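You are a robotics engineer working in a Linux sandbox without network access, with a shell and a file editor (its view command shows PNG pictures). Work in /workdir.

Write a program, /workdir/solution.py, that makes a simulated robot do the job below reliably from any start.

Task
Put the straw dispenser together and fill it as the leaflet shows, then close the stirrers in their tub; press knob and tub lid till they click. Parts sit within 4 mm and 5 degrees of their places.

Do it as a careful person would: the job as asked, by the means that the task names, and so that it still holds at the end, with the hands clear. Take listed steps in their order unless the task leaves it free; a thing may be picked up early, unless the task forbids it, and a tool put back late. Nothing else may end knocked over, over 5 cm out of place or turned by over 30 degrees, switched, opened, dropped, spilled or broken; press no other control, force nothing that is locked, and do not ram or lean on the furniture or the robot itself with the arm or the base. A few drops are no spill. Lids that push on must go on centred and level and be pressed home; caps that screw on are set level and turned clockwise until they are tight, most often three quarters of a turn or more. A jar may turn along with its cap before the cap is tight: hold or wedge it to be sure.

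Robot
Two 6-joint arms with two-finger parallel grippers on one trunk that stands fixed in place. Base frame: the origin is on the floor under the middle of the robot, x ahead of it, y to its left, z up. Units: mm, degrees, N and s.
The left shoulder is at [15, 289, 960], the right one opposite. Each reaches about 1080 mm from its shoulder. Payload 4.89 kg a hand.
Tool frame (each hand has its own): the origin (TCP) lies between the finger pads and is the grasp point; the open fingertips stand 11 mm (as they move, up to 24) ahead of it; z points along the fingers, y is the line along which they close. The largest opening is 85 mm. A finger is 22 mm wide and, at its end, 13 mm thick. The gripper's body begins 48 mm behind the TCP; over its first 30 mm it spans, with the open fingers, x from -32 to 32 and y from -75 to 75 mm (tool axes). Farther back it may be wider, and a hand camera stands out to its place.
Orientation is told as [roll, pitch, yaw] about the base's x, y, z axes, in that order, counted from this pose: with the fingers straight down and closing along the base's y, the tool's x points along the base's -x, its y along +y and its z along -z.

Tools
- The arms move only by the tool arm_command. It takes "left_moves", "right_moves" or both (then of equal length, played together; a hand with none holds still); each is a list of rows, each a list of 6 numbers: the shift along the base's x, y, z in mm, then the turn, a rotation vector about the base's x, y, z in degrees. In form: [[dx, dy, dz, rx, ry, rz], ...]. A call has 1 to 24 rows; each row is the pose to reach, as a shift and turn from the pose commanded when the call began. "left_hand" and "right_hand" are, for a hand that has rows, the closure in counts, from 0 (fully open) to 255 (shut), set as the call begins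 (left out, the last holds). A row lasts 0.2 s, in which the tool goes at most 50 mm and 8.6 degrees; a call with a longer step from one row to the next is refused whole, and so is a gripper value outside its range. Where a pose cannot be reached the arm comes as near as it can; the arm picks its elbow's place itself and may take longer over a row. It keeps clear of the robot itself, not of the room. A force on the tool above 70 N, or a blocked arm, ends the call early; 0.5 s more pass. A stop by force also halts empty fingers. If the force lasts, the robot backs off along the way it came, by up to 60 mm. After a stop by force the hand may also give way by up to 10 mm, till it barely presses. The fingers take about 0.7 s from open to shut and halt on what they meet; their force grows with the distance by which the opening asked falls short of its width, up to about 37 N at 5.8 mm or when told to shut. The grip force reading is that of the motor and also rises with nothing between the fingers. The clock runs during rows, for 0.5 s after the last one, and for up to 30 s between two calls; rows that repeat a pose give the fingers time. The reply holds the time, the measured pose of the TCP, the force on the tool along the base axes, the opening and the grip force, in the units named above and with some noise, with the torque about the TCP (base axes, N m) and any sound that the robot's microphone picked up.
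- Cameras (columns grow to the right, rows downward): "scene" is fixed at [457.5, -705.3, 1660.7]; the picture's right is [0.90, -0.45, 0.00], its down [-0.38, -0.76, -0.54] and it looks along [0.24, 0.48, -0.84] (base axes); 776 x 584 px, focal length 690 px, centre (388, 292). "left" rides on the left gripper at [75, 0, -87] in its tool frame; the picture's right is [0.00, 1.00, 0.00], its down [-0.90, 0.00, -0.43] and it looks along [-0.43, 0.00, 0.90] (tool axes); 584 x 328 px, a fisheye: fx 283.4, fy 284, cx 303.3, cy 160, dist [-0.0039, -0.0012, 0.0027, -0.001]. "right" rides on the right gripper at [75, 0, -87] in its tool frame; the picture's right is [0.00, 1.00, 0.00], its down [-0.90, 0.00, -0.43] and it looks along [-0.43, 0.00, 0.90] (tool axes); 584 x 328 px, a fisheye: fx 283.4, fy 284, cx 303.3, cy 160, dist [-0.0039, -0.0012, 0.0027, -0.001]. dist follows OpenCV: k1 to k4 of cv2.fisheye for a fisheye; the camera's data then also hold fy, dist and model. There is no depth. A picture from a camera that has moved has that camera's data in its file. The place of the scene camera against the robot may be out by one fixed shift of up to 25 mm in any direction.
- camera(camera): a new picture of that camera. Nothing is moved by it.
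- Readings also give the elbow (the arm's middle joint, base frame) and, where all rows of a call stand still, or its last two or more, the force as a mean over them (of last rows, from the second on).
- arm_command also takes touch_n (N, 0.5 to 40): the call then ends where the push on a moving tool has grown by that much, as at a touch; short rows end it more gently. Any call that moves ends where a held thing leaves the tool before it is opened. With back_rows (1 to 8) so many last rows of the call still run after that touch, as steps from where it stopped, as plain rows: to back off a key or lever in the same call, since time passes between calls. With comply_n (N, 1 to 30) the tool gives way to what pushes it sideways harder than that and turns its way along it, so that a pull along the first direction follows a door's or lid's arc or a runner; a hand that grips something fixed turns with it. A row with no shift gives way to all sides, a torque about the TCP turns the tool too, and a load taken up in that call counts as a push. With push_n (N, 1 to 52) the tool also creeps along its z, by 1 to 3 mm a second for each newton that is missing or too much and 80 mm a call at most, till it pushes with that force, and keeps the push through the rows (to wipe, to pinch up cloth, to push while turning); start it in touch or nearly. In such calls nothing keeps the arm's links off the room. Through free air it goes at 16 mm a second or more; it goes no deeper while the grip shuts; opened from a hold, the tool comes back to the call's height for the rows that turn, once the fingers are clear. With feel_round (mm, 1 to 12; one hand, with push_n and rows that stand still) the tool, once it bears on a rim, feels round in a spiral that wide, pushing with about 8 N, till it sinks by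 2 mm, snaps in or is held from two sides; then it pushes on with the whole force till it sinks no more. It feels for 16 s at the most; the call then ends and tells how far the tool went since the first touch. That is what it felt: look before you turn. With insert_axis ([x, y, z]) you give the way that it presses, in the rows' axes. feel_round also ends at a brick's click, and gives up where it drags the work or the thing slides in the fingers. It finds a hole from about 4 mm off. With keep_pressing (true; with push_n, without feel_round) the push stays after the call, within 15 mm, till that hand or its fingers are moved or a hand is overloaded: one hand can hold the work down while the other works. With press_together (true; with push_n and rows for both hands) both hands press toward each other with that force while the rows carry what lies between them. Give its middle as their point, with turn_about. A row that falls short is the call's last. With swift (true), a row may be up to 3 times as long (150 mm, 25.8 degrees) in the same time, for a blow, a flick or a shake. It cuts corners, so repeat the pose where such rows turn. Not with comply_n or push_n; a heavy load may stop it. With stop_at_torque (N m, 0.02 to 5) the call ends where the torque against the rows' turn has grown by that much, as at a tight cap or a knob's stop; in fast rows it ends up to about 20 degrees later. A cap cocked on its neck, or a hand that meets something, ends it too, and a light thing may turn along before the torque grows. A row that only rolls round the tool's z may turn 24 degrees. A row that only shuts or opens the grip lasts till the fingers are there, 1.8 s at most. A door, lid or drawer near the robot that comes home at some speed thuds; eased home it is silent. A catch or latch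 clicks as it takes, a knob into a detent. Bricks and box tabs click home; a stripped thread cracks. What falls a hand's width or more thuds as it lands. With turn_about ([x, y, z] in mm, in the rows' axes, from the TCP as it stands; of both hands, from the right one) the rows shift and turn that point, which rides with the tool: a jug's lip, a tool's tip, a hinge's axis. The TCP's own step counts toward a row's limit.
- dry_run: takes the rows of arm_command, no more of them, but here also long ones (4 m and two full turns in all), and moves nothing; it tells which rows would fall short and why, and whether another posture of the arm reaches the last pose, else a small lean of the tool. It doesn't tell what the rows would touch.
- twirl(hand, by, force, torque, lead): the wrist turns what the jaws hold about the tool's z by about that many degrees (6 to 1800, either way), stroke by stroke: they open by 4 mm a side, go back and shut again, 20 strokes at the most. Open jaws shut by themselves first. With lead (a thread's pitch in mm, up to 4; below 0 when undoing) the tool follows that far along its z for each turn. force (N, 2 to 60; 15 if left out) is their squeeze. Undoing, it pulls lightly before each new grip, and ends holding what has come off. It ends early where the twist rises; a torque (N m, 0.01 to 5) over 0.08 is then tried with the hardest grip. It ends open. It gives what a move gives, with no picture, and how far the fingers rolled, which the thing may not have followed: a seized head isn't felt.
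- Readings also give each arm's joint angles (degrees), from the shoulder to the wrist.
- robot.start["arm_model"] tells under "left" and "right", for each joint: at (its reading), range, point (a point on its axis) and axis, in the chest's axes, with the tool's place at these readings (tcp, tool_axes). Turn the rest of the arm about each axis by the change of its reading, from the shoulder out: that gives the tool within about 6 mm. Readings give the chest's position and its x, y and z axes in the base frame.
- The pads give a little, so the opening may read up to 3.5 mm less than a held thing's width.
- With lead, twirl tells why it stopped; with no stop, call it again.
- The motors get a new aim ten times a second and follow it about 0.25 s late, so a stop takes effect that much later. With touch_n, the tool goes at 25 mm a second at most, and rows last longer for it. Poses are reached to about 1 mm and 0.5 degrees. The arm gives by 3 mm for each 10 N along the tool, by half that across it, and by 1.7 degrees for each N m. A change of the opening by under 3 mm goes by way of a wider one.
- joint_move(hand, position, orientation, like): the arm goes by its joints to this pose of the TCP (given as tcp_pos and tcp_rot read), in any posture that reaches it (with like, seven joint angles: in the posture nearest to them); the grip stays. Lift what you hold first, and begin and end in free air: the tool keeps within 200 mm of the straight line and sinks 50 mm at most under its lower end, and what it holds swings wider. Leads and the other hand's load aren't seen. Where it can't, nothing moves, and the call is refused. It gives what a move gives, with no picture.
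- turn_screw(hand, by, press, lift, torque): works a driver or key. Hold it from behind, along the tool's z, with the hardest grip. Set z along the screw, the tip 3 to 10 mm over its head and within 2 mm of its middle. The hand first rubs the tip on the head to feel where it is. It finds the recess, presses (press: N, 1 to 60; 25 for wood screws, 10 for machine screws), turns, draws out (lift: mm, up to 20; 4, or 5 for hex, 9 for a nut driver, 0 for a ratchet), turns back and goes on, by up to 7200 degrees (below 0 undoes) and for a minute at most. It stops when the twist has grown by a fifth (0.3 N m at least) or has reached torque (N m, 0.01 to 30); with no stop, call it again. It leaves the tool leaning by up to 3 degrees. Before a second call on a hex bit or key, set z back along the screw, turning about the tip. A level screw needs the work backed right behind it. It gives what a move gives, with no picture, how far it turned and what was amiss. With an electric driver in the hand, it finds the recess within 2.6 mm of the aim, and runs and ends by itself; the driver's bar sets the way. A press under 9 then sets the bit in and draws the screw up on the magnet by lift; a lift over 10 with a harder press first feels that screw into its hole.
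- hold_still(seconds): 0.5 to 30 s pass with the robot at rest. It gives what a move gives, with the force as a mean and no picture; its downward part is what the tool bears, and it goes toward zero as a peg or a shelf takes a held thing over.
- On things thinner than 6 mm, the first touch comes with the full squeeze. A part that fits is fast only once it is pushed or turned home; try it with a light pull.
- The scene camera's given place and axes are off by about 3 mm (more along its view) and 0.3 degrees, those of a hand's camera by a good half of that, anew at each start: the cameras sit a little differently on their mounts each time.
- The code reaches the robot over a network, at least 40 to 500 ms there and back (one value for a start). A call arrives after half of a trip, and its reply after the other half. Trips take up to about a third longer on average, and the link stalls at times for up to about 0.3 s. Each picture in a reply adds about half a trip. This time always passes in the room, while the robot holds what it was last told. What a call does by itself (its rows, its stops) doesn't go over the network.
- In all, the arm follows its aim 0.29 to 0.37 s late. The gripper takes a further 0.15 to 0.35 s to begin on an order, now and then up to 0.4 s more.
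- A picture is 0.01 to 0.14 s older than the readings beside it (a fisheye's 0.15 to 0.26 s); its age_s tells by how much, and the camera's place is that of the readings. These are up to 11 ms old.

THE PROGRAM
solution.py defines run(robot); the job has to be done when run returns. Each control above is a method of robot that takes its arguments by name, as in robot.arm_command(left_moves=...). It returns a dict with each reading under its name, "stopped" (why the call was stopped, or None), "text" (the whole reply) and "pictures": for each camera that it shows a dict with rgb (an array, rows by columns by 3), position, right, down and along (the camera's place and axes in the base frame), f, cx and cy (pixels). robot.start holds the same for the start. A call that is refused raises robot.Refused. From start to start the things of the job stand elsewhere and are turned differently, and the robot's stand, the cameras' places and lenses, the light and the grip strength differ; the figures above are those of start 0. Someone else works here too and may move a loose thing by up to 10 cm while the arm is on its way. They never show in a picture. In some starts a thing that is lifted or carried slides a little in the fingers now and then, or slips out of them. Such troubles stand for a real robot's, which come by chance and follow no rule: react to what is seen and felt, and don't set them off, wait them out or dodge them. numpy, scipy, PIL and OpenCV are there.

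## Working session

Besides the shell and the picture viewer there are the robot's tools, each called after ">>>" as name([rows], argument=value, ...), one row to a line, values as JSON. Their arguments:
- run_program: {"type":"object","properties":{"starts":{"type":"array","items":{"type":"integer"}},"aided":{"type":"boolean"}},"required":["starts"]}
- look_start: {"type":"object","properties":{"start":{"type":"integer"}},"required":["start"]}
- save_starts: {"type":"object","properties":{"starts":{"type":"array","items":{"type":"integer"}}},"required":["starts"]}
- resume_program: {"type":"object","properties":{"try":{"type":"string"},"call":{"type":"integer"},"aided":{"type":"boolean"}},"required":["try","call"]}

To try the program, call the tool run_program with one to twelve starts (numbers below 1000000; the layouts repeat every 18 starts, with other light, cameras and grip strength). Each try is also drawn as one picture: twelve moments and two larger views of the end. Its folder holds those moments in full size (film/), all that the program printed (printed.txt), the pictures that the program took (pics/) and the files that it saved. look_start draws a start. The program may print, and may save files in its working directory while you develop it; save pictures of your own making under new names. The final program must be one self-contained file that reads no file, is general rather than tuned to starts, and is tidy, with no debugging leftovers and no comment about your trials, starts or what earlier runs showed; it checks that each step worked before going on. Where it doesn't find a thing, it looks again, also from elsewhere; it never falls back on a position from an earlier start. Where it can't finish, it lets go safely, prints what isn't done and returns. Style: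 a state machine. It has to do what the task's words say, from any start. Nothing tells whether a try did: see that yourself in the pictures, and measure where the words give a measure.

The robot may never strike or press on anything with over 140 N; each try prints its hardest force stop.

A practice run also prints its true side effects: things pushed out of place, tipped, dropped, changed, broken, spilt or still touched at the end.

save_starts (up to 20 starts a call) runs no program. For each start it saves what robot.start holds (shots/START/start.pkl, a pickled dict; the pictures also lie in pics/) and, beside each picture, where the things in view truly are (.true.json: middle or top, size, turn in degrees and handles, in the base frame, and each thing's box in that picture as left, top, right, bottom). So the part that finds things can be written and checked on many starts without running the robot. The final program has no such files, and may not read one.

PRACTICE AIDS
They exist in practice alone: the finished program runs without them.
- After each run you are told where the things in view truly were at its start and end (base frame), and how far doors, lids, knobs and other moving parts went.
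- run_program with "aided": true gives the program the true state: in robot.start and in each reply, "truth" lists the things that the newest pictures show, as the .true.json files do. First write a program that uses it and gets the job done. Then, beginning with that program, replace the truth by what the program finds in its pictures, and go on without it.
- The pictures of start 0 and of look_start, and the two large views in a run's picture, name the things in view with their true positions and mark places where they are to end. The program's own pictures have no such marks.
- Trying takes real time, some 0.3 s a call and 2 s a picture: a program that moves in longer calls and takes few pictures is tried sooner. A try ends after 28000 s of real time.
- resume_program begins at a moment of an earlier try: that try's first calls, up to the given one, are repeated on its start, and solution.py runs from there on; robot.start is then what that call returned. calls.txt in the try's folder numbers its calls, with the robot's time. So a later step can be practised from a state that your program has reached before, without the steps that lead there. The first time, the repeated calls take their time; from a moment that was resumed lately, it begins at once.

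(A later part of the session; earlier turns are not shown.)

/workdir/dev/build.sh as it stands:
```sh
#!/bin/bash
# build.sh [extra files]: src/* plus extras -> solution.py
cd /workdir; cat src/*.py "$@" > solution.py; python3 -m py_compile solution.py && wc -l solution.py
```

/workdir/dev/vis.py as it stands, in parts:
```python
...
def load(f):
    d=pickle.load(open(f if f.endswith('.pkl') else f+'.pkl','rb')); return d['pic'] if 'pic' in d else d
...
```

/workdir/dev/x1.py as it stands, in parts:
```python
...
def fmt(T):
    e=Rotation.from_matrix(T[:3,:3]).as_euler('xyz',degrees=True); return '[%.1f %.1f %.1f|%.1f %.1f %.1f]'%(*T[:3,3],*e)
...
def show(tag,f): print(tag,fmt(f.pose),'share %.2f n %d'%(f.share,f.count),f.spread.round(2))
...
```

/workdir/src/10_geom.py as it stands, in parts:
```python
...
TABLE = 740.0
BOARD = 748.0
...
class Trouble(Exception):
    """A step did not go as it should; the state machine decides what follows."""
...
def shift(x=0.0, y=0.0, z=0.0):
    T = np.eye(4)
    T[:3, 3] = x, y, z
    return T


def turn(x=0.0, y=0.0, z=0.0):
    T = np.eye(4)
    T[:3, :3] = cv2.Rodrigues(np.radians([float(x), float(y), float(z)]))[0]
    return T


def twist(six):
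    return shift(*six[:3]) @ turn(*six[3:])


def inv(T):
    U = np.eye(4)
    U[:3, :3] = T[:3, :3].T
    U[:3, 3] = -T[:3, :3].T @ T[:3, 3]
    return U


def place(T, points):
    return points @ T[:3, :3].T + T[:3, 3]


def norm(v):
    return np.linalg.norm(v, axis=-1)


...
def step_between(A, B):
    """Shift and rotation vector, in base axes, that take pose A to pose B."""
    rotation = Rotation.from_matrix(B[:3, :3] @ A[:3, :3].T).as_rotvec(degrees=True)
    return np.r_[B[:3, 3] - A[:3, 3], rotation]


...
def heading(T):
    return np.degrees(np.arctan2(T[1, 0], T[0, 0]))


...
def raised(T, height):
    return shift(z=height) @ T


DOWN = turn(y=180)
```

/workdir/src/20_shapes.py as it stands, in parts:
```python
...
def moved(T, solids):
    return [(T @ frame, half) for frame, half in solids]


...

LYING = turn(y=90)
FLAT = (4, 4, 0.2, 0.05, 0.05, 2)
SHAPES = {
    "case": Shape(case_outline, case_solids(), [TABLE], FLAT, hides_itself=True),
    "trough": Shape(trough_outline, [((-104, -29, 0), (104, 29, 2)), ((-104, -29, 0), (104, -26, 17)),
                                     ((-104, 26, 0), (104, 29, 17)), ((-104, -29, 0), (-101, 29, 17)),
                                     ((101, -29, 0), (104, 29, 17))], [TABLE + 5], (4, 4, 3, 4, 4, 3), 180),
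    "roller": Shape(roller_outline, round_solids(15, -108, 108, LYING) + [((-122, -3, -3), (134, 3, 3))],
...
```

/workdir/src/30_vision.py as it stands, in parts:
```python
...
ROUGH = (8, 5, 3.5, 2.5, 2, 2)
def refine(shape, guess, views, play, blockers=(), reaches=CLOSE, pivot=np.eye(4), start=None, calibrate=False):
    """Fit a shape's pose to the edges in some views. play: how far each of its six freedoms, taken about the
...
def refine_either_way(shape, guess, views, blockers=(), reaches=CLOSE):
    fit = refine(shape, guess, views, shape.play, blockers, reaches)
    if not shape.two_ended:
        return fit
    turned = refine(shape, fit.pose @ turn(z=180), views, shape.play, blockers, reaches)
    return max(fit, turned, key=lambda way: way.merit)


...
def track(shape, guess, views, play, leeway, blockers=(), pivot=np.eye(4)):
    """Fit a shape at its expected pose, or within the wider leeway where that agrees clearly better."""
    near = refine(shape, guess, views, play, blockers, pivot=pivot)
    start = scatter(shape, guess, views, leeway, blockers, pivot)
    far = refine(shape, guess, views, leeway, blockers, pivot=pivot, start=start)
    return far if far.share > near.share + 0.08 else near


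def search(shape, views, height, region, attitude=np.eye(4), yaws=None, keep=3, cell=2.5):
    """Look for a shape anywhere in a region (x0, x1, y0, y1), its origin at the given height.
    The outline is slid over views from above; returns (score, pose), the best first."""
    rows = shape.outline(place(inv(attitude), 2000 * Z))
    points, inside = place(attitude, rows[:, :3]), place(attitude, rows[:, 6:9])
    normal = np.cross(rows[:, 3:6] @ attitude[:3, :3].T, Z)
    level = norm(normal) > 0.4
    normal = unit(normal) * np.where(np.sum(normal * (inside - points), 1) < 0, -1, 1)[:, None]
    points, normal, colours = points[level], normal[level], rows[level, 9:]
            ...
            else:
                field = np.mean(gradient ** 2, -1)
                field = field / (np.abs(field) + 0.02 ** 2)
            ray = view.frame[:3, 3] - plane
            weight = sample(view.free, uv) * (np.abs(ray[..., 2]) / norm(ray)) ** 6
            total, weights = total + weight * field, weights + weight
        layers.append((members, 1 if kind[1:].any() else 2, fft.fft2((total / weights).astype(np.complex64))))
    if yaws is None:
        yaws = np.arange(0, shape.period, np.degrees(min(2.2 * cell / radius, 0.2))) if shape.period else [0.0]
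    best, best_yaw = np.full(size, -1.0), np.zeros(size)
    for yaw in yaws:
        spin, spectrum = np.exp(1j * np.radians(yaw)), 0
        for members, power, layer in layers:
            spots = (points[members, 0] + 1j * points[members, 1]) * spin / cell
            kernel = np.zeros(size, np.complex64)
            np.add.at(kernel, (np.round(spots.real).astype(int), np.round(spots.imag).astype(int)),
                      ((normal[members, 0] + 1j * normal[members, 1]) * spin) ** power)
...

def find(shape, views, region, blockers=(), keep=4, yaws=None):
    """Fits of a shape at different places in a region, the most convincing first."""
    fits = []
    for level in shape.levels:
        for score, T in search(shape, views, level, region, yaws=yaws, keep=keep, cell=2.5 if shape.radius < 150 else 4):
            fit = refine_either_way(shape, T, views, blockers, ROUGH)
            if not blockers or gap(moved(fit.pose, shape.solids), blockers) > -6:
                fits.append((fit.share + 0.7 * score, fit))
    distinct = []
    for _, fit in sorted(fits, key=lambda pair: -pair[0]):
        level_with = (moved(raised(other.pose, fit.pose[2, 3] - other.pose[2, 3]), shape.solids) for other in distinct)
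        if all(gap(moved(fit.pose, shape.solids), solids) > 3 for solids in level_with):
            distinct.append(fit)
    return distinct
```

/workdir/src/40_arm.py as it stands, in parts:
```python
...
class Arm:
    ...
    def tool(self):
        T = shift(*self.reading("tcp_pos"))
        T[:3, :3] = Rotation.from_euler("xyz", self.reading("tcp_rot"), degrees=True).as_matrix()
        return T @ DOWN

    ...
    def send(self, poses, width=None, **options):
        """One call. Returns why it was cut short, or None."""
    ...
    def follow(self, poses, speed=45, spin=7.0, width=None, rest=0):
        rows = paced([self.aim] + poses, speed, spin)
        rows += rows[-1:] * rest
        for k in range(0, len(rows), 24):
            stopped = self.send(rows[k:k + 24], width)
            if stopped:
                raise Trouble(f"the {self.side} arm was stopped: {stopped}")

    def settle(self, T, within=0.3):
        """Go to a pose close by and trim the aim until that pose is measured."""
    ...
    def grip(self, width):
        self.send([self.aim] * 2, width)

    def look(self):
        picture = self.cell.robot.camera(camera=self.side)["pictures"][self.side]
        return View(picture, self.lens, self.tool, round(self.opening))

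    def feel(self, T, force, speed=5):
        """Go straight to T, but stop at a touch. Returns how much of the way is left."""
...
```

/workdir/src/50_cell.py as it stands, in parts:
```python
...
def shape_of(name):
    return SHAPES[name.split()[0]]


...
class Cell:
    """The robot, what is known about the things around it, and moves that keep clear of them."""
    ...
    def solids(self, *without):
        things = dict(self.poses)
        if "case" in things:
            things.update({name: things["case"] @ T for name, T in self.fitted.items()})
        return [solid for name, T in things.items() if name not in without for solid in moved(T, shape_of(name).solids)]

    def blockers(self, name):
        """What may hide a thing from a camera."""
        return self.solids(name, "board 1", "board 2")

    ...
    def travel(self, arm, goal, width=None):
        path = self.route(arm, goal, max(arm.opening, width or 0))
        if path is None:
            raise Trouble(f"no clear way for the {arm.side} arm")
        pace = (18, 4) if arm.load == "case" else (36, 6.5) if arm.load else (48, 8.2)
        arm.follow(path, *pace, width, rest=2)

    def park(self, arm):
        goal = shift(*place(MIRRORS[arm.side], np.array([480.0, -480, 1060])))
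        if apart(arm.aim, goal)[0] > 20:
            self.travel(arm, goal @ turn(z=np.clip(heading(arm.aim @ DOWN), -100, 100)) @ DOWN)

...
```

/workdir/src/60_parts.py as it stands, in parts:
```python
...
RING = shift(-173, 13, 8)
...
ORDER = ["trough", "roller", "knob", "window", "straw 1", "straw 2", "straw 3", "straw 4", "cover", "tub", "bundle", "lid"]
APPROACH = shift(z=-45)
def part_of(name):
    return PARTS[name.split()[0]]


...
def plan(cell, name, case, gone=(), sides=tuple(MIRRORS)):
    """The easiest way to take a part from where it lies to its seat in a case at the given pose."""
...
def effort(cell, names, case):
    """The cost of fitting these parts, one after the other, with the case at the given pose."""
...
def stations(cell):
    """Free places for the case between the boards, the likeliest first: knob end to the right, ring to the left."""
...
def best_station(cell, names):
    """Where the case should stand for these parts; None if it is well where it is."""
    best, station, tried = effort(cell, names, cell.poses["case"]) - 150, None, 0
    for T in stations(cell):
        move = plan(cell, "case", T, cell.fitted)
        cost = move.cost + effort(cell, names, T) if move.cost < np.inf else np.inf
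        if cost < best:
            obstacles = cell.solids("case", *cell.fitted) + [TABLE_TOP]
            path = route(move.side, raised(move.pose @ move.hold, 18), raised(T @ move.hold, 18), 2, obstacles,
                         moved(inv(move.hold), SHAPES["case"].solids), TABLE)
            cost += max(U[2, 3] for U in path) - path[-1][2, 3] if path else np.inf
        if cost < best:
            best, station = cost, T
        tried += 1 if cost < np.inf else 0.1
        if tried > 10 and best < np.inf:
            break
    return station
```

```bash
cd /workdir; python3 - <<'E'
p='src/60_parts.py'; s=open(p).read()
s=s.replace('''    best, station, tried = effort(cell, names, cell.poses["case"]) - 150, None, 0
    for T in stations(cell):
''','''    best, station, tried = effort(cell, names, cell.poses["case"]) - 100, None, 0
    for T in stations(cell) if best > 30 * len(names) else ():
''')
s=s.replace("if tried > 10 and best","if tried > 6 and best")
open(p,'w').write(s)
p='src/30_vision.py'; s=open(p).read()
s=s.replace('''        yaws = np.arange(0, shape.period, np.degrees(min(2.2 * cell / radius, 0.2))) if shape.period else [0.0]''','''        yaws = np.arange(0, 180 if shape.two_ended else max(shape.period, 1), np.degrees(min(2.2 * cell / radius, 0.2)))''')
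s=s.replace('''def search(shape, views, height, region, attitude=np.eye(4), yaws=None, keep=3, cell=2.5):''','''def search(shape, views, height, region, attitude=np.eye(4), yaws=None, keep=3, cell=2.5):''')
s=s.replace('''def find(shape, views, region, blockers=(), keep=4, yaws=None):
    """Fits of a shape at different places in a region, the most convincing first."""''','''def find(shape, views, region, blockers=(), keep=4, yaws=None):
    """Fits of a shape at different places in a region that no blocker takes up, the most convincing first."""''')
open(p,'w').write(s)
E
cat > src/70_job.py <<'E'


# ---------------------------------------------------------------- the job, as a state machine

LOOKOUTS = {"right": [(520, -130, 0), (720, -130, 0), (800, -380, 20), (740, -380, 0), (520, -380, 0)],
            "left": [(520, 30, 0), (720, 30, 0), (800, 280, 20), (740, 280, 0), (520, 280, 0)]}
BENCH = (430, 1020, -680, 560)
STRAWS = [name for name in ORDER if name.startswith("straw")]
CASE_PLAY = (1, 1, 0.2, 0.05, 0.05, 0.3)
GRIP_PLAY = (2, 1, 1, 0.5, 0.7, 1)          # in the tool's frame
GRIP_LEEWAY = (7, 1, 7, 0.5, 7, 1)
NUDGES = [(0, 0), (1, 0), (-1, 0), (0, 1), (0, -1), (2, 0), (-2, 0)]
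PATIENCE = 8


def around(T, reach, further=0):
    return T[0, 3] - reach, T[0, 3] + reach + further, T[1, 3] - reach, T[1, 3] + reach


class Job:
    """Each state does one step, checks it and returns the next state. Trouble leads to recover."""

    def __init__(self, robot):
        self.cell = Cell(robot)
        self.todo = list(ORDER)
        self.arm = self.cell.arms["right"]
        self.plan = None
        self.station = None         # where the case is being moved to
        self.views = []             # close pictures of the part in turn
        self.bias = np.eye(4)       # how the picture of the held part differs from its known grasp
        self.way_out = []           # poses that lead the hand back into free air
        self.calibrated = set()
        self.troubles = collections.Counter()
        self.catches = collections.Counter()

    def run(self):
        state = self.survey
        while state:
            try:
                state = state()
            except Trouble as trouble:
                print(f"{self.name}, {state.__name__}: {trouble}")
                self.troubles[self.name] += 1
                state = self.recover if self.troubles[self.name] < PATIENCE else self.give_up

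    @property
    def name(self):
        return self.todo[0] if self.todo else "end"

    @property
    def part(self):
        return part_of(self.name)

    @property
    def shape(self):
        return shape_of(self.name)

    @property
    def base(self):
        """The frame in which the seat of the part in turn is given."""
        if self.name == "case":
            return self.station
        off_centre = (self.cell.fitted["tub"] - RING)[:2, 3] if self.name in ("bundle", "lid") else (0, 0)
        return self.cell.poses["case"] @ shift(*off_centre)

    def aim(self, back=0.0):
        """The tool pose that has the held part at its seat (back=0) or at its entry (back=1)."""
        a, b = self.part.nudge * np.array(NUDGES[self.catches[self.name] % len(NUDGES)])
        nudge = shift(0, b, a) if self.part.entry[0] else shift(a, b, 0)
        return self.base @ shift(*back * self.part.entry) @ nudge @ self.part.seat @ self.arm.grasp

    def holding(self):
        return self.part.width - 4.5 < self.arm.opening < self.part.width + 2.5 and self.arm.opening > 0.3

    # ------------------------------------------------------------ finding

    def note(self, names, views, region, yaws=None):
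        fits = find(shape_of(names[0]), views, region, self.cell.blockers(*names), len(names) + 3, yaws)
        if len(fits) < len(names) or fits[len(names) - 1].share < 0.45:
            raise Trouble(f"the {names[0].split()[0]} is not to be seen")
        self.cell.poses.update(zip(names, (fit.pose for fit in fits)))

    def survey(self):
        cell, views, aside = self.cell, [], 35 * self.troubles[self.name] % 90
        for side, lookouts in LOOKOUTS.items():
            self.arm = cell.arms[side]
            cell.park(cell.other(self.arm))
            for x, y, tilt in lookouts:
                cell.travel(self.arm, shift(x - aside, y + aside, 1080) @ turn(y=-tilt) @ DOWN)
                views.append(self.arm.look())
        cell.poses = {}
        self.note(["board 1", "board 2"], views, BENCH)
        boards = [cell.poses["board 1"], cell.poses["board 2"]]
        middle = (boards[0] + boards[1]) / 2
        self.note(["case"], views, around(middle, 230))
        self.note(["leaflet"], views, around(shift(x=290) @ middle, 170), range(-10, 11))
        boards.sort(key=lambda T: -search(SHAPES["straw"], views, BOARD + 19, around(T, 150), keep=1)[0][0])
        for board, groups in zip(boards, ([STRAWS, ["roller"], ["knob"], ["trough"]],
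                                          [["cover"], ["tub"], ["bundle"], ["lid"], ["window"]])):
            for names in groups:
                self.note(names, views, around(board, 230, 60))
        cell.poses.update(zip(STRAWS, sorted((cell.poses[name] for name in STRAWS), key=lambda T: T[0, 3])))
        return self.arrange

    def sighting(self, name, views, fit, hiders=()):
        """Take over a fit at a thing's known place, if nothing near by agrees better with the views.
        Returns whether the thing was where it was thought to be."""
        cell = self.cell
        blockers = cell.blockers(name, *(cell.fitted if name == "case" else ())) + list(hiders)
        for other in find(shape_of(name), views, around(fit.pose, 125), blockers, 2)[:1]:
            if other.share > max(fit.share + 0.1, 0.5) and gap_between(other.pose, fit.pose, shape_of(name)) > 6:
                cell.poses[name] = other.pose
                return False
        if fit.share > 0.42:
            cell.poses[name] = fit.pose
        return fit.share > 0.42

    def look_around(self, arm, name):
        """Look for a thing from four sides of where it was last seen."""
        cell, T = self.cell, self.cell.poses[name]
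        reach = 60 + 30 * (self.troubles[self.name] % 3)
        views = [cell.view(arm, np.r_[T[:2, 3] + reach * np.array(offset), TABLE], 0, 260)
                 for offset in ((-0.8, -1), (0.8, -1), (0.8, 1), (-0.8, 1))]
        blockers = cell.blockers(name, *(cell.fitted if name == "case" else ()))
        fits = find(shape_of(name), views, around(T, 2 * reach + 60), blockers)
        if not fits or fits[0].share < 0.45:
            raise Trouble(f"the {name} is not to be seen")
        cell.poses[name] = fits[0].pose

    def gauge(self, arm):
        """Measure the case from close by, and with it how this hand's camera sits on its mount."""
        cell, shape = self.cell, SHAPES["case"]
        for _ in range(3):
            case = cell.poses["case"]
            views = [cell.view(arm, place(case, np.array([x, 0, 70.0])), heading(case) + yaw, 130)
                     for x, yaw in ((-90, 90), (40, 90), (-30, 0))]
            if self.sighting("case", views, refine(shape, case, views, shape.play, cell.blockers("case"), ROUGH)):
                cell.poses["case"] = refine(shape, cell.poses["case"], views, shape.play, cell.blockers("case"),
                                            calibrate=arm.side not in self.calibrated).pose
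                self.calibrated.add(arm.side)
                return
            if cell.poses["case"] is case:
                self.look_around(arm, "case")
        raise Trouble("the case could not be measured")

    # ------------------------------------------------------------ one part after the other

    def arrange(self):
        """Move the case first if a hand could not get at every seat."""
        self.todo = [name for name in self.todo if name != "case"]
        self.station = best_station(self.cell, self.todo) if "cover" in self.todo else None
        if self.station is not None:
            self.todo.insert(0, "case")
        return self.choose

    def choose(self):
        if not self.todo:
            return self.finish
        self.plan = plan(self.cell, self.name, self.base, self.cell.fitted if self.name == "case" else ())
        if self.plan.side is None:
            raise Trouble("no hand can take it to its seat")
        self.arm = self.cell.arms[self.plan.side]
        if self.arm.side not in self.calibrated:
            self.gauge(self.arm)
            return self.choose
        return self.locate

    def locate(self):
        cell, T = self.cell, self.cell.poses[self.name]
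        top = place(T, self.shape.middle * [1, 1, 1.7])
        self.views = [cell.view(self.arm, top, heading(T) + 90, 110, aside) for aside in (-30, 30)]
        if not self.sighting(self.name, self.views, refine_either_way(self.shape, T, self.views, cell.blockers(self.name))):
            if cell.poses[self.name] is T:
                self.look_around(self.arm, self.name)
            raise Trouble("it is not where it was")
        side = self.arm.side
        self.choose()
        return self.pick if self.arm.side == side else self.locate

    def pick(self):
        cell, arm, part, (_, _, T, hold, _) = self.cell, self.arm, self.part, self.plan
        cell.travel(arm, T @ hold @ APPROACH, part.opening)
        view, blockers = arm.look(), cell.blockers(self.name)
        if refine(self.shape, T, [view], self.shape.play / 4, blockers).share < 0.35:
            raise Trouble("it is not where it was")
        T = refine(self.shape, T, self.views + [view], self.shape.play, blockers).pose
        arm.settle(T @ hold @ APPROACH, 0.5)
        self.way_out = [arm.aim]
        if arm.feel(T @ hold, 6) > 2:
            raise Trouble("the fingers met something on the way down")
        arm.grip(part.width - part.squeeze)
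        if not self.holding():
            raise Trouble(f"the fingers closed to {arm.opening:.1f} mm")
        off = (inv(T @ hold) @ arm.tool)[:3, 3]
        arm.load, arm.grasp = self.name, hold @ shift(off[0], 0, off[2])
        del cell.poses[self.name]
        if self.name != "case":
            seen = refine(self.shape, arm.held, [arm.look()], GRIP_PLAY, blockers, pivot=arm.grasp).pose
            error = step_between(np.eye(4), inv(arm.tool) @ seen @ arm.grasp)
            self.bias = twist(error * [0, 0, 1, 1, 1, 0])
        self.way_out = []
        arm.follow([raised(arm.aim, 18 if self.name == "case" else 35)], 8, rest=1)
        return self.carry

    def carry(self):
        self.cell.park(self.cell.other(self.arm))
        self.cell.travel(self.arm, self.aim(back=1))
        if not self.holding():
            raise Trouble("it has left the fingers")
        return self.insert if self.name == "case" else self.align

    def align(self):
        """One picture shows both the case and how the part sits in the fingers."""
        cell, arm = self.cell, self.arm
        view = arm.look()
        expected = arm.tool @ self.bias @ inv(arm.grasp)
        fit = track(self.shape, expected, [view], GRIP_PLAY, GRIP_LEEWAY, pivot=arm.grasp @ inv(self.bias))
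        if fit.share < 0.3:
            raise Trouble("it is not to be seen in the fingers")
        arm.grasp = inv(fit.pose) @ arm.tool @ self.bias
        held = moved(arm.held, self.shape.solids)
        fit = refine(SHAPES["case"], cell.poses["case"], [view], CASE_PLAY, cell.blockers("case") + held)
        if not self.sighting("case", [view], fit, held):
            print("the case is not where it was")
            self.troubles[self.name] += 1
            self.gauge(cell.other(arm))
            return self.carry if self.troubles[self.name] < PATIENCE else self.give_up
        arm.settle(self.aim(back=1))
        return self.insert

    def insert(self):
        cell, arm, part = self.cell, self.arm, self.part
        self.way_out, clicks = [arm.aim], cell.clicks
        beyond = 0 if self.plan.drop or self.name in STRAWS else 4
        goal = raised(self.aim(back=-beyond / norm(part.entry)), self.plan.drop)
        short = arm.feel(goal, part.push) - beyond
        if short > 3 or self.name in ("knob", "lid") and cell.clicks == clicks:
            self.catches[self.name] += 1
            raise Trouble(f"it caught {short:.1f} mm short of its seat")
        return self.release

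    def release(self):
        cell, arm, part = self.cell, self.arm, self.part
        arm.grip(part.width + part.loosen)
        cell.poses[self.name], arm.load, self.way_out = arm.held, None, [arm.aim @ APPROACH]
        if self.name == "trough":
            front = -self.base[:3, 1]
            arm.feel(shift(*10 * front) @ arm.aim, 2.5, 1.5)
            arm.follow([shift(*-4 * front) @ arm.aim], 5, rest=1)
        arm.follow([arm.aim @ APPROACH], 10, rest=2)
        self.way_out = []
        return self.check

    def check(self):
        cell, arm, name = self.cell, self.arm, self.name
        if name == "case":
            self.gauge(arm)
        else:
            view, seat = arm.look(), RESTS.get(name.split()[0], self.part.seat)
            del cell.poses[name]
            cell.fitted[name] = seat
            case = refine(SHAPES["case"], cell.poses["case"], [view], CASE_PLAY, cell.blockers("case"))
            fit = refine(self.shape, case.pose @ seat, [view], self.shape.play * [1, 1, 0.3, 0.3, 0.3, 0.5], cell.blockers(name))
            print("check", name, fmt(inv(seat) @ inv(case.pose) @ fit.pose), round(fit.share, 2), round(case.share, 2))
            if name in ("tub", "bundle"):
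                tub = refine(SHAPES["tub"], case.pose @ RING, [view], (2, 2, 0, 0, 0, 0), cell.blockers("tub"))
                cell.fitted["tub"] = inv(case.pose) @ tub.pose
        self.todo.pop(0)
        return self.choose

    # ------------------------------------------------------------ trouble and the end

    def recover(self):
        cell, arm = self.cell, self.arm
        if arm.load and not self.holding():
            cell.poses[arm.load] = shift(*arm.held[:2, 3], shape_of(arm.load).levels[-1]) @ turn(z=heading(arm.held))
            arm.load = None
        if self.way_out:
            if not arm.load:
                arm.grip(self.part.opening if self.name in cell.poses else arm.opening)
            way, self.way_out = self.way_out, []
            arm.follow(way, 8, rest=2)
        if arm.load:
            return self.carry
        if not self.todo:
            return None
        return self.arrange if all(name in cell.poses for name in self.todo) else self.survey

    def finish(self):
        for arm in (self.arm, self.cell.other(self.arm)):
            self.cell.park(arm)
        print("The dispenser is put together and filled, and the stirrer tub is closed.")

    def give_up(self):
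        print("Not done:", ", ".join(self.todo))


RESTS = {"trough": shift(0, -30, 8), "straw": shift(0, 10, 62)}


def run(robot):
    Job(robot).run()
E
python3 - <<'E'
p='/workdir/src/50_cell.py'; s=open(p).read()
s=s.replace('''    def blockers(self, name):
        """What may hide a thing from a camera."""
        return self.solids(name, "board 1", "board 2")''','''    def blockers(self, *names):
        """What may hide these things from a camera."""
        return self.solids(*names, "board 1", "board 2")''')
open(p,'w').write(s)
p='/workdir/src/20_shapes.py'; s=open(p).read()
s=s.replace('''LYING = turn(y=90)''','''def gap_between(A, B, shape):
    """How far apart two poses of a shape are at its rim, leaving out turns that do not show."""
    period = 180 if shape.two_ended else shape.period or 1e-6
    turned = abs((heading(A) - heading(B) + period / 2) % period - period / 2)
    return norm((A - B)[:2, 3]) + np.radians(turned) * shape.radius


LYING = turn(y=90)''')
open(p,'w').write(s)
p='/workdir/src/40_arm.py'; s=open(p).read()
s=s.replace('''        self.send([self.aim] * 2, width)
''','''        self.send([self.aim] * 4, width)
''')
open(p,'w').write(s)
E
grep -n "gripped\|open " runs/013_start15/printed.txt | cut -c1-220 | head -20; sed -n 1,12p runs/013_start15/calls.txt; grep -n "hand" runs/013_start15/calls.txt | sed -n 20,30p | cut -c1-200
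```

```text
8:open [138.7 0.4 66.5|-0.2 11.5 0.4] F[-1.1, -0.6, 0.3] M[-0.02, -0.02, 0.02] o38.3 g0.1 ['t: 243.4']
17:gripped [-346.7 -19.4 101.3|-0.9 -0.4 173.4] F[-0.9, -0.1, 0.6] M[-0.02, 0.03, 0.08] o6.0 g19.2 ['t: 281.8']
29:open [24.9 -17.4 133.8|-0.0 -0.4 179.7] F[-0.3, 0.2, 0.0] M[0.0, -0.03, -0.01] o15.9 g0.2 ['t: 315.6']
38:gripped [289.9 -96.0 44.9|0.4 -0.1 173.9] F[0.6, -0.5, -0.1] M[0.03, 0.01, -0.01] o10.0 g7.9 ['t: 351.9']
58:open [14.8 18.5 121.4|0.1 -0.1 -180.0] F[-0.4, 0.7, 0.0] M[-0.01, 0.01, -0.02] o17.8 g0.1 ['t: 377.5']
72:gripped [287.9 -126.8 46.5|0.4 -0.3 173.8] F[0.2, -0.2, 0.2] M[-0.04, 0.0, 0.03] o9.7 g12.2 ['t: 407.7']
92:open [16.6 18.9 121.6|0.5 -0.9 -179.9] F[-0.6, 0.2, -0.6] M[0.01, 0.0, -0.02] o18.1 g0.1 ['t: 433.0']
106:gripped [282.5 -158.2 46.1|0.1 -0.0 173.6] F[-0.9, 0.2, -0.3] M[-0.06, -0.02, -0.02] o9.8 g8.2 ['t: 452.7']
126:open [14.4 19.1 121.2|-0.3 -0.6 179.9] F[0.7, -0.7, 0.8] M[0.0, -0.01, 0.02] o18.0 g0.1 ['t: 478.3']
140:gripped [249.7 -185.1 46.3|-0.2 0.4 -6.6] F[0.5, 0.4, -0.4] M[0.0, 0.0, 0.04] o10.1 g12.7 ['t: 510.1']
160:open [-14.0 17.5 121.2|0.1 0.7 -0.4] F[-0.1, 0.4, 0.0] M[0.01, 0.0, 0.0] o17.8 g0.0 ['t: 535.4']
175:gripped [-360.7 71.4 64.6|-0.1 -1.8 83.5] F[0.6, 0.3, 0.0] M[0.0, 0.01, 0.1] o24.0 g19.8 ['t: 560.5']
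185:open [0.5 13.4 171.1|-0.0 0.8 90.1] F[0.1, -0.2, 0.2] M[-0.02, -0.02, 0.02] o38.3 g0.1 ['t: 581.1']
194:gripped [-488.7 -134.2 119.6|0.4 0.3 -143.7] F[-1.0, -0.5, 3.0] M[-0.01, 0.03, -0.01] o50.0 g9.4 ['t: 603.6']
208:open [-173.1 14.1 119.7|0.1 -0.2 -165.2] F[0.1, 0.3, 0.3] M[-0.01, -0.02, -0.02] o64.4 g0.1 ['t: 622.4']
219:gripped [-384.7 -123.1 131.2|-0.4 0.2 38.1] F[0.5, -0.1, 0.4] M[0.01, -0.02, 0.03] o23.8 g19.7 ['t: 652.3']
229:open [-172.5 13.0 151.9|-0.6 0.2 30.1] F[-1.0, -0.1, -0.6] M[-0.01, -0.01, -0.02] o29.8 g0.1 ['t: 680.2']
238:gripped [-303.4 -214.9 25.5|-4.4 -10.6 99.6] F[-0.3, 0.4, 0.9] M[-0.02, 0.0, -0.01] o58.5 g19.4 ['t: 701.1']
249:open [-170.6 13.0 135.6|0.1 -1.5 149.7] F[-0.4, -0.2, 0.8] M[0.01, 0.0, -0.02] o73.2 g0.0 ['t: 733.7']
1 2.4 s arm_command
2 5.4 s arm_command
3 5.5 s camera
4 7.8 s arm_command
5 7.8 s camera
6 11.7 s arm_command
7 11.7 s camera
8 16.4 s arm_command
9 20.4 s arm_command
10 20.4 s camera
11 22.7 s arm_command
12 22.8 s camera
```

```bash
cd /workdir; sed -i 's/self.send(\[self.aim\] \* 4, width)/self.send([self.aim] * 3, width)/' src/40_arm.py
cat > dev/trace.py <<'E'


# ---- development tracing (not part of the final program)
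import pickle, os, sys, time, traceback
np.set_printoptions(precision=1, suppress=True, linewidth=200)
LOG=open('trace.txt','w',buffering=1)
def log(*a): print(*a,file=LOG)
def fmt(T):
    e=Rotation.from_matrix(T[:3,:3]).as_euler('xyz',degrees=True); return '[%.1f %.1f %.1f|%.1f %.1f %.1f]'%(*T[:3,3],*e)
KNOWN=('tcp_pos','tcp_rot','ft_force','wrist_torque','opening:','finger_force','joint angles','elbow','chest','joints allow','mean','truth')
TRUE={'case':'case','trough':'trough','roller':'grooved','knob':'knob','window':'window','straw':'jumbo','cover':'cover','tub':'stirrer tub','bundle':'bundle','lid':'tub lid'}
class Spy:
    def __init__(s,robot): s.robot=robot; s.start=robot.start; s.n=0; s.Refused=robot.Refused; s.job=None; s.shots={}; s.last={}
    def __getattr__(s,name):
        def f(**k):
            s.n+=1; r=getattr(s.robot,name)(**k); j=s.job; cell=j.cell
            if name=='camera':
                a=cell.arms[k['camera']]; p=dict(r['pictures'][k['camera']]); p.pop('rgb')
                s.shots[s.n]=dict(pic=p,side=a.side,tool=a.tool,opening=a.opening,truth=r.get('truth'),mount=a.lens.mount.copy(),white=a.lens.white,poses=dict(cell.poses),fitted=dict(cell.fitted),grasp=a.grasp,load=a.load,name=j.name,state=s.state)
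                o=''
                for t in r.get('truth') or []:
                    c=np.array(t['centre'])
                    if TRUE.get(j.name.split()[0],'#') in t['name'] and 'board' not in t['name']:
                        if a.load and norm(c-a.tool[:3,3])<120: o+=f" T-inhand {place(inv(a.held),c)} yaw {t['yaw']-heading(a.held):.0f} tilt {t['tilt']}"
                        elif s.state=='check' and 'case' in cell.poses and norm(c-cell.poses['case'][:3,3])<260: o+=f" T-case {place(inv(cell.poses['case']),c)} yaw {t['yaw']-heading(cell.poses['case']):.0f} tilt {t['tilt']}"
                        elif j.name in cell.poses and norm(c-cell.poses[j.name][:3,3])<150 and 'jumbo' not in t['name']: o+=f" T-lying {place(inv(cell.poses[j.name]),c)} yaw {t['yaw']-heading(cell.poses[j.name]):.0f} tilt {t['tilt']}"
                    if 'jumbo' not in t['name']:
                        if t['name'] in s.last and norm(c-s.last[t['name']])>6 and TRUE.get(j.name.split()[0],'#') not in t['name']: o+=f" MOVED {t['name']} {c-s.last[t['name']]}"
                        s.last[t['name']]=c
                log(f'  {s.n} pic {a.side}',o)
            else:
                h='left' if 'left_moves' in k else 'right' if 'right_moves' in k else k.get('hand',j.arm.side)
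                ex=[l[:220] for l in r['text'].split('\n') if l and not any(w in l for w in KNOWN) and not l.startswith('t:')]
                old=cell.readings; cell.readings=r; a=cell.arms[h]; C=cell.poses.get('case',np.eye(4))
                if ex or 'touch_n' in k or s.state not in('survey','locate','choose'):
                    log(f"  {s.n} t{r['t']:.0f} {h[0]}{len(k.get(h+'_moves',[]))}{'T' if 'touch_n' in k else ''}",fmt(inv(C)@a.held) if a.load else fmt(inv(C)@a.tool@DOWN),f"F{C[:3,:3].T@np.array(r[h+'_ft_force'])} M{(C[:3,:3].T@np.array(r[h+'_wrist_torque'])*100).round().astype(int)} o{r[h+'_opening']} g{r[h+'_finger_force']}",*ex)
                cell.readings=old
            return r
        return f
_SH={id(v):k for k,v in SHAPES.items()}
def _traced(fn):
    def g(shape,guess,views,*a,**k):
        f=fn(shape,guess,views,*a,**k); who=sys._getframe(1).f_code.co_name
        if who not in('find','refine_either_way','g') : log(f'    {fn.__name__}@{who} {_SH.get(id(shape))} x{len(views)} d{fmt(inv(guess)@f.pose)} share {f.share:.2f} merit {f.merit:.0f}')
        return f
    return g
refine=_traced(refine); refine_either_way=_traced(refine_either_way)
_find=find
def find(shape,views,*a,**k):
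    F=_find(shape,views,*a,**k); log(f'    find {_SH.get(id(shape))}',*[f'{fmt(f.pose)}{f.share:.2f}' for f in F[:4 if shape is SHAPES["straw"] else 2]]); return F
def _state(name):
    fn=getattr(Job,name)
    def g(self):
        spy=self.cell.robot; outer=sys._getframe(1).f_code.co_name=='run'
        if outer:
            spy.state=name; log(f'== {name} {self.name} n{spy.n} t{self.cell.readings["t"]:.0f} cpu{time.process_time():.0f}')
            if name in('choose','recover','carry'):
                self.cell.robot=None; pickle.dump((spy.n,name,{k:v for k,v in vars(self).items() if k not in('cell','arm','views','plan')},self.plan and tuple(self.plan),self.arm.side,self.cell.poses,self.cell.fitted,{s:(a.aim,a.load,a.grasp,vars(a.lens)) for s,a in self.cell.arms.items()}),open(f'state_{spy.n}.pkl','wb')); self.cell.robot=spy
        try: r=fn(self)
        except Trouble as t: log('!! TROUBLE',t); raise
        if name=='choose' and self.plan: log('    plan',self.plan.side,round(self.plan.cost),fmt(self.plan.hold@DOWN),self.plan.drop)
        return r
    g.__name__=name; setattr(Job,name,g)
for _n in 'survey arrange choose locate pick carry align insert release check recover finish give_up'.split()+[n for n in('press','regrip','seek','set_down','inspect') if hasattr(Job,n)]: _state(_n)
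def run(robot):
    spy=Spy(robot); job=Job(spy); spy.job=job; spy.state=''
    try:
        if robot.start['t']>0:
            n,name,D,pl,side,job.cell.poses,job.cell.fitted,A=pickle.load(open(open('/workdir/dev/resume.txt').read().strip(),'rb'))
            spy.n=n; vars(job).update(D); job.plan=pl and Plan(*pl); job.arm=job.cell.arms[side]
            for s,a in job.cell.arms.items(): a.aim,a.load,a.grasp,L=A[s]; vars(a.lens).update(L)
            first=[getattr(job,name)]; survey=job.survey
            def start():
                job.survey=survey; return first[0]
            job.survey=start
        job.run()
    except Exception: log(traceback.format_exc()); raise
    finally: pickle.dump(spy.shots,open('shots.pkl','wb'))
E
dev/build.sh dev/trace.py
```

```text
1456 solution.py
```

>>> run_program(starts=[19,31], aided=true)

```text
start 19: the program ran to its end; ended at 267 s after 131 calls; force stops 0; side effects: station roller is still touched; picture: runs/016_start19/film.png
truly, at the start (base frame, mm): dispenser case middle [808.0, -19.0, 802.0], turned 40.0 degrees; jumbo straw middle [823.0, -350.0, 767.0], turned 178.0 degrees; jumbo straw middle [792.0, -349.0, 767.0], turned 178.0 degrees; jumbo straw middle [761.0, -348.0, 767.0], turned 178.0 degrees; jumbo straw middle [730.0, -347.0, 767.0], turned 178.0 degrees; straw trough middle [987.0, -363.0, 755.0], turned 75.0 degrees; grooved roller middle [865.0, -351.0, 766.0], turned -2.0 degrees; dispenser window middle [839.0, 319.0, 790.0], turned -83.0 degrees; dispenser cover middle [928.0, 330.0, 771.0], turned -83.0 degrees; slim stirrer tub middle [740.0, 412.0, 807.0], turned 20.0 degrees; stirrer bundle middle [729.0, 307.0, 805.0], turned -83.0 degrees; roller knob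 middle [683.0, -346.0, 765.0], turned -2.0 degrees; slim tub lid middle [702.0, 190.0, 754.0], turned -178.0 degrees; tub parts board middle [824.0, 318.0, 755.0], turned -83.0 degrees; straw parts board middle [814.0, -350.0, 753.0], turned -92.0 degrees; scrap tray middle [885.0, 560.0, 755.0], turned -90.0 degrees
truly, at the end (base frame, mm): dispenser case middle [761.0, -7.0, 802.0], turned -92.0 degrees; jumbo straw middle [823.0, -350.0, 767.0], turned 178.0 degrees; jumbo straw middle [792.0, -349.0, 767.0], turned 178.0 degrees; jumbo straw middle [761.0, -348.0, 767.0], turned 178.0 degrees; jumbo straw middle [730.0, -347.0, 767.0], turned 178.0 degrees; straw trough middle [730.0, -50.0, 756.0], turned 88.0 degrees; grooved roller middle [762.0, -59.0, 889.0], turned -140.0 degrees; dispenser window middle [839.0, 319.0, 790.0], turned -83.0 degrees; dispenser cover middle [928.0, 330.0, 771.0], turned -83.0 degrees; slim stirrer tub middle [740.0, 412.0, 807.0], turned 20.0 degrees; stirrer bundle middle [729.0, 307.0, 805.0], turned -83.0 degrees; roller knob middle [683.0, -346.0, 765.0], turned -2.0 degrees; slim tub lid middle [702.0, 190.0, 754.0], turned -178.0 degrees; straw parts board middle [814.0, -350.0, 753.0], turned -92.0 degrees; dispenser leaflet middle [1114.0, -4.0, 873.0], turned -90.0 degrees; tub parts board middle [824.0, 318.0, 755.0], turned -83.0 degrees
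check trough [0.7 -1.9 0.3|0.2 -0.5 0.6] 0.68 0.72
roller, insert: it caught 34.6 mm short of its seat
roller, insert: it caught 8.4 mm short of its seat
roller, insert: it caught 36.5 mm short of its seat
roller, align: it is not to be seen in the fingers
roller, align: it is not to be seen in the fingers
roller, align: it is not to be seen in the fingers
roller, align: it is not to be seen in the fingers
roller, align: it is not to be seen in the fingers
Not done: roller, knob, window, straw 1, straw 2, straw 3, straw 4, cover, tub, bundle, lid

start 31: the program ran to its end; ended at 445 s after 209 calls; force stops 0; side effects: station window is still touched; picture: runs/016_start31/film.png
truly, at the start (base frame, mm): dispenser case middle [594.0, -75.0, 802.0], turned -54.0 degrees; jumbo straw middle [634.0, -395.0, 767.0], turned -180.0 degrees; jumbo straw middle [603.0, -395.0, 767.0], turned -180.0 degrees; jumbo straw middle [572.0, -395.0, 767.0], turned -180.0 degrees; jumbo straw middle [541.0, -395.0, 767.0], turned -180.0 degrees; straw trough middle [747.0, -395.0, 756.0], turned -90.0 degrees; grooved roller middle [676.0, -395.0, 766.0], turned 0.0 degrees; dispenser window middle [640.0, 255.0, 790.0], turned -90.0 degrees; dispenser cover middle [734.0, 239.0, 771.0], turned 81.0 degrees; slim stirrer tub middle [551.0, 358.0, 807.0], turned 158.0 degrees; stirrer bundle middle [530.0, 255.0, 805.0], turned -90.0 degrees; roller knob middle [494.0, -395.0, 765.0], turned 0.0 degrees; slim tub lid middle [530.0, 167.0, 754.0], turned -90.0 degrees; tub parts board middle [625.0, 255.0, 755.0], turned -90.0 degrees; straw parts board middle [625.0, -395.0, 753.0], turned -90.0 degrees
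truly, at the end (base frame, mm): dispenser case middle [594.0, -75.0, 802.0], turned -54.0 degrees; jumbo straw middle [634.0, -395.0, 767.0], turned -180.0 degrees; jumbo straw middle [603.0, -395.0, 767.0], turned -180.0 degrees; jumbo straw middle [572.0, -395.0, 767.0], turned -180.0 degrees; jumbo straw middle [541.0, -395.0, 767.0], turned -180.0 degrees; straw trough middle [596.0, -128.0, 756.0], turned 126.0 degrees; grooved roller middle [623.0, -114.0, 784.0], turned -144.0 degrees; dispenser window middle [593.0, -103.0, 883.0], turned -54.0 degrees; dispenser cover middle [734.0, 239.0, 771.0], turned 81.0 degrees; roller knob middle [698.0, -215.0, 785.0], turned 36.0 degrees; slim tub lid middle [530.0, 167.0, 754.0], turned -90.0 degrees; dispenser leaflet middle [919.0, -24.0, 873.0], turned -91.0 degrees; straw parts board middle [625.0, -395.0, 753.0], turned -90.0 degrees; tub parts board middle [625.0, 255.0, 755.0], turned -90.0 degrees
trough, insert: it caught 24.1 mm short of its seat
check trough [0.9 -1.6 0.2|-0.1 0.2 -0.1] 0.93 0.86
check roller [-0.0 0.2 -0.4|0.0 0.1 0.2] 0.57 0.71
check knob [-0.4 -0.3 0.0|0.0 0.0 0.3] 0.83 0.69
window, insert: it caught 81.5 mm short of its seat
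window, insert: it caught 76.9 mm short of its seat
window, insert: it caught 75.9 mm short of its seat
window, insert: it caught 72.6 mm short of its seat
window, insert: it caught 70.9 mm short of its seat
window, insert: it caught 68.6 mm short of its seat
window, insert: it caught 72.1 mm short of its seat
window, insert: it caught 71.2 mm short of its seat
Not done: window, straw 1, straw 2, straw 3, straw 4, cover, tub, bundle, lid
```

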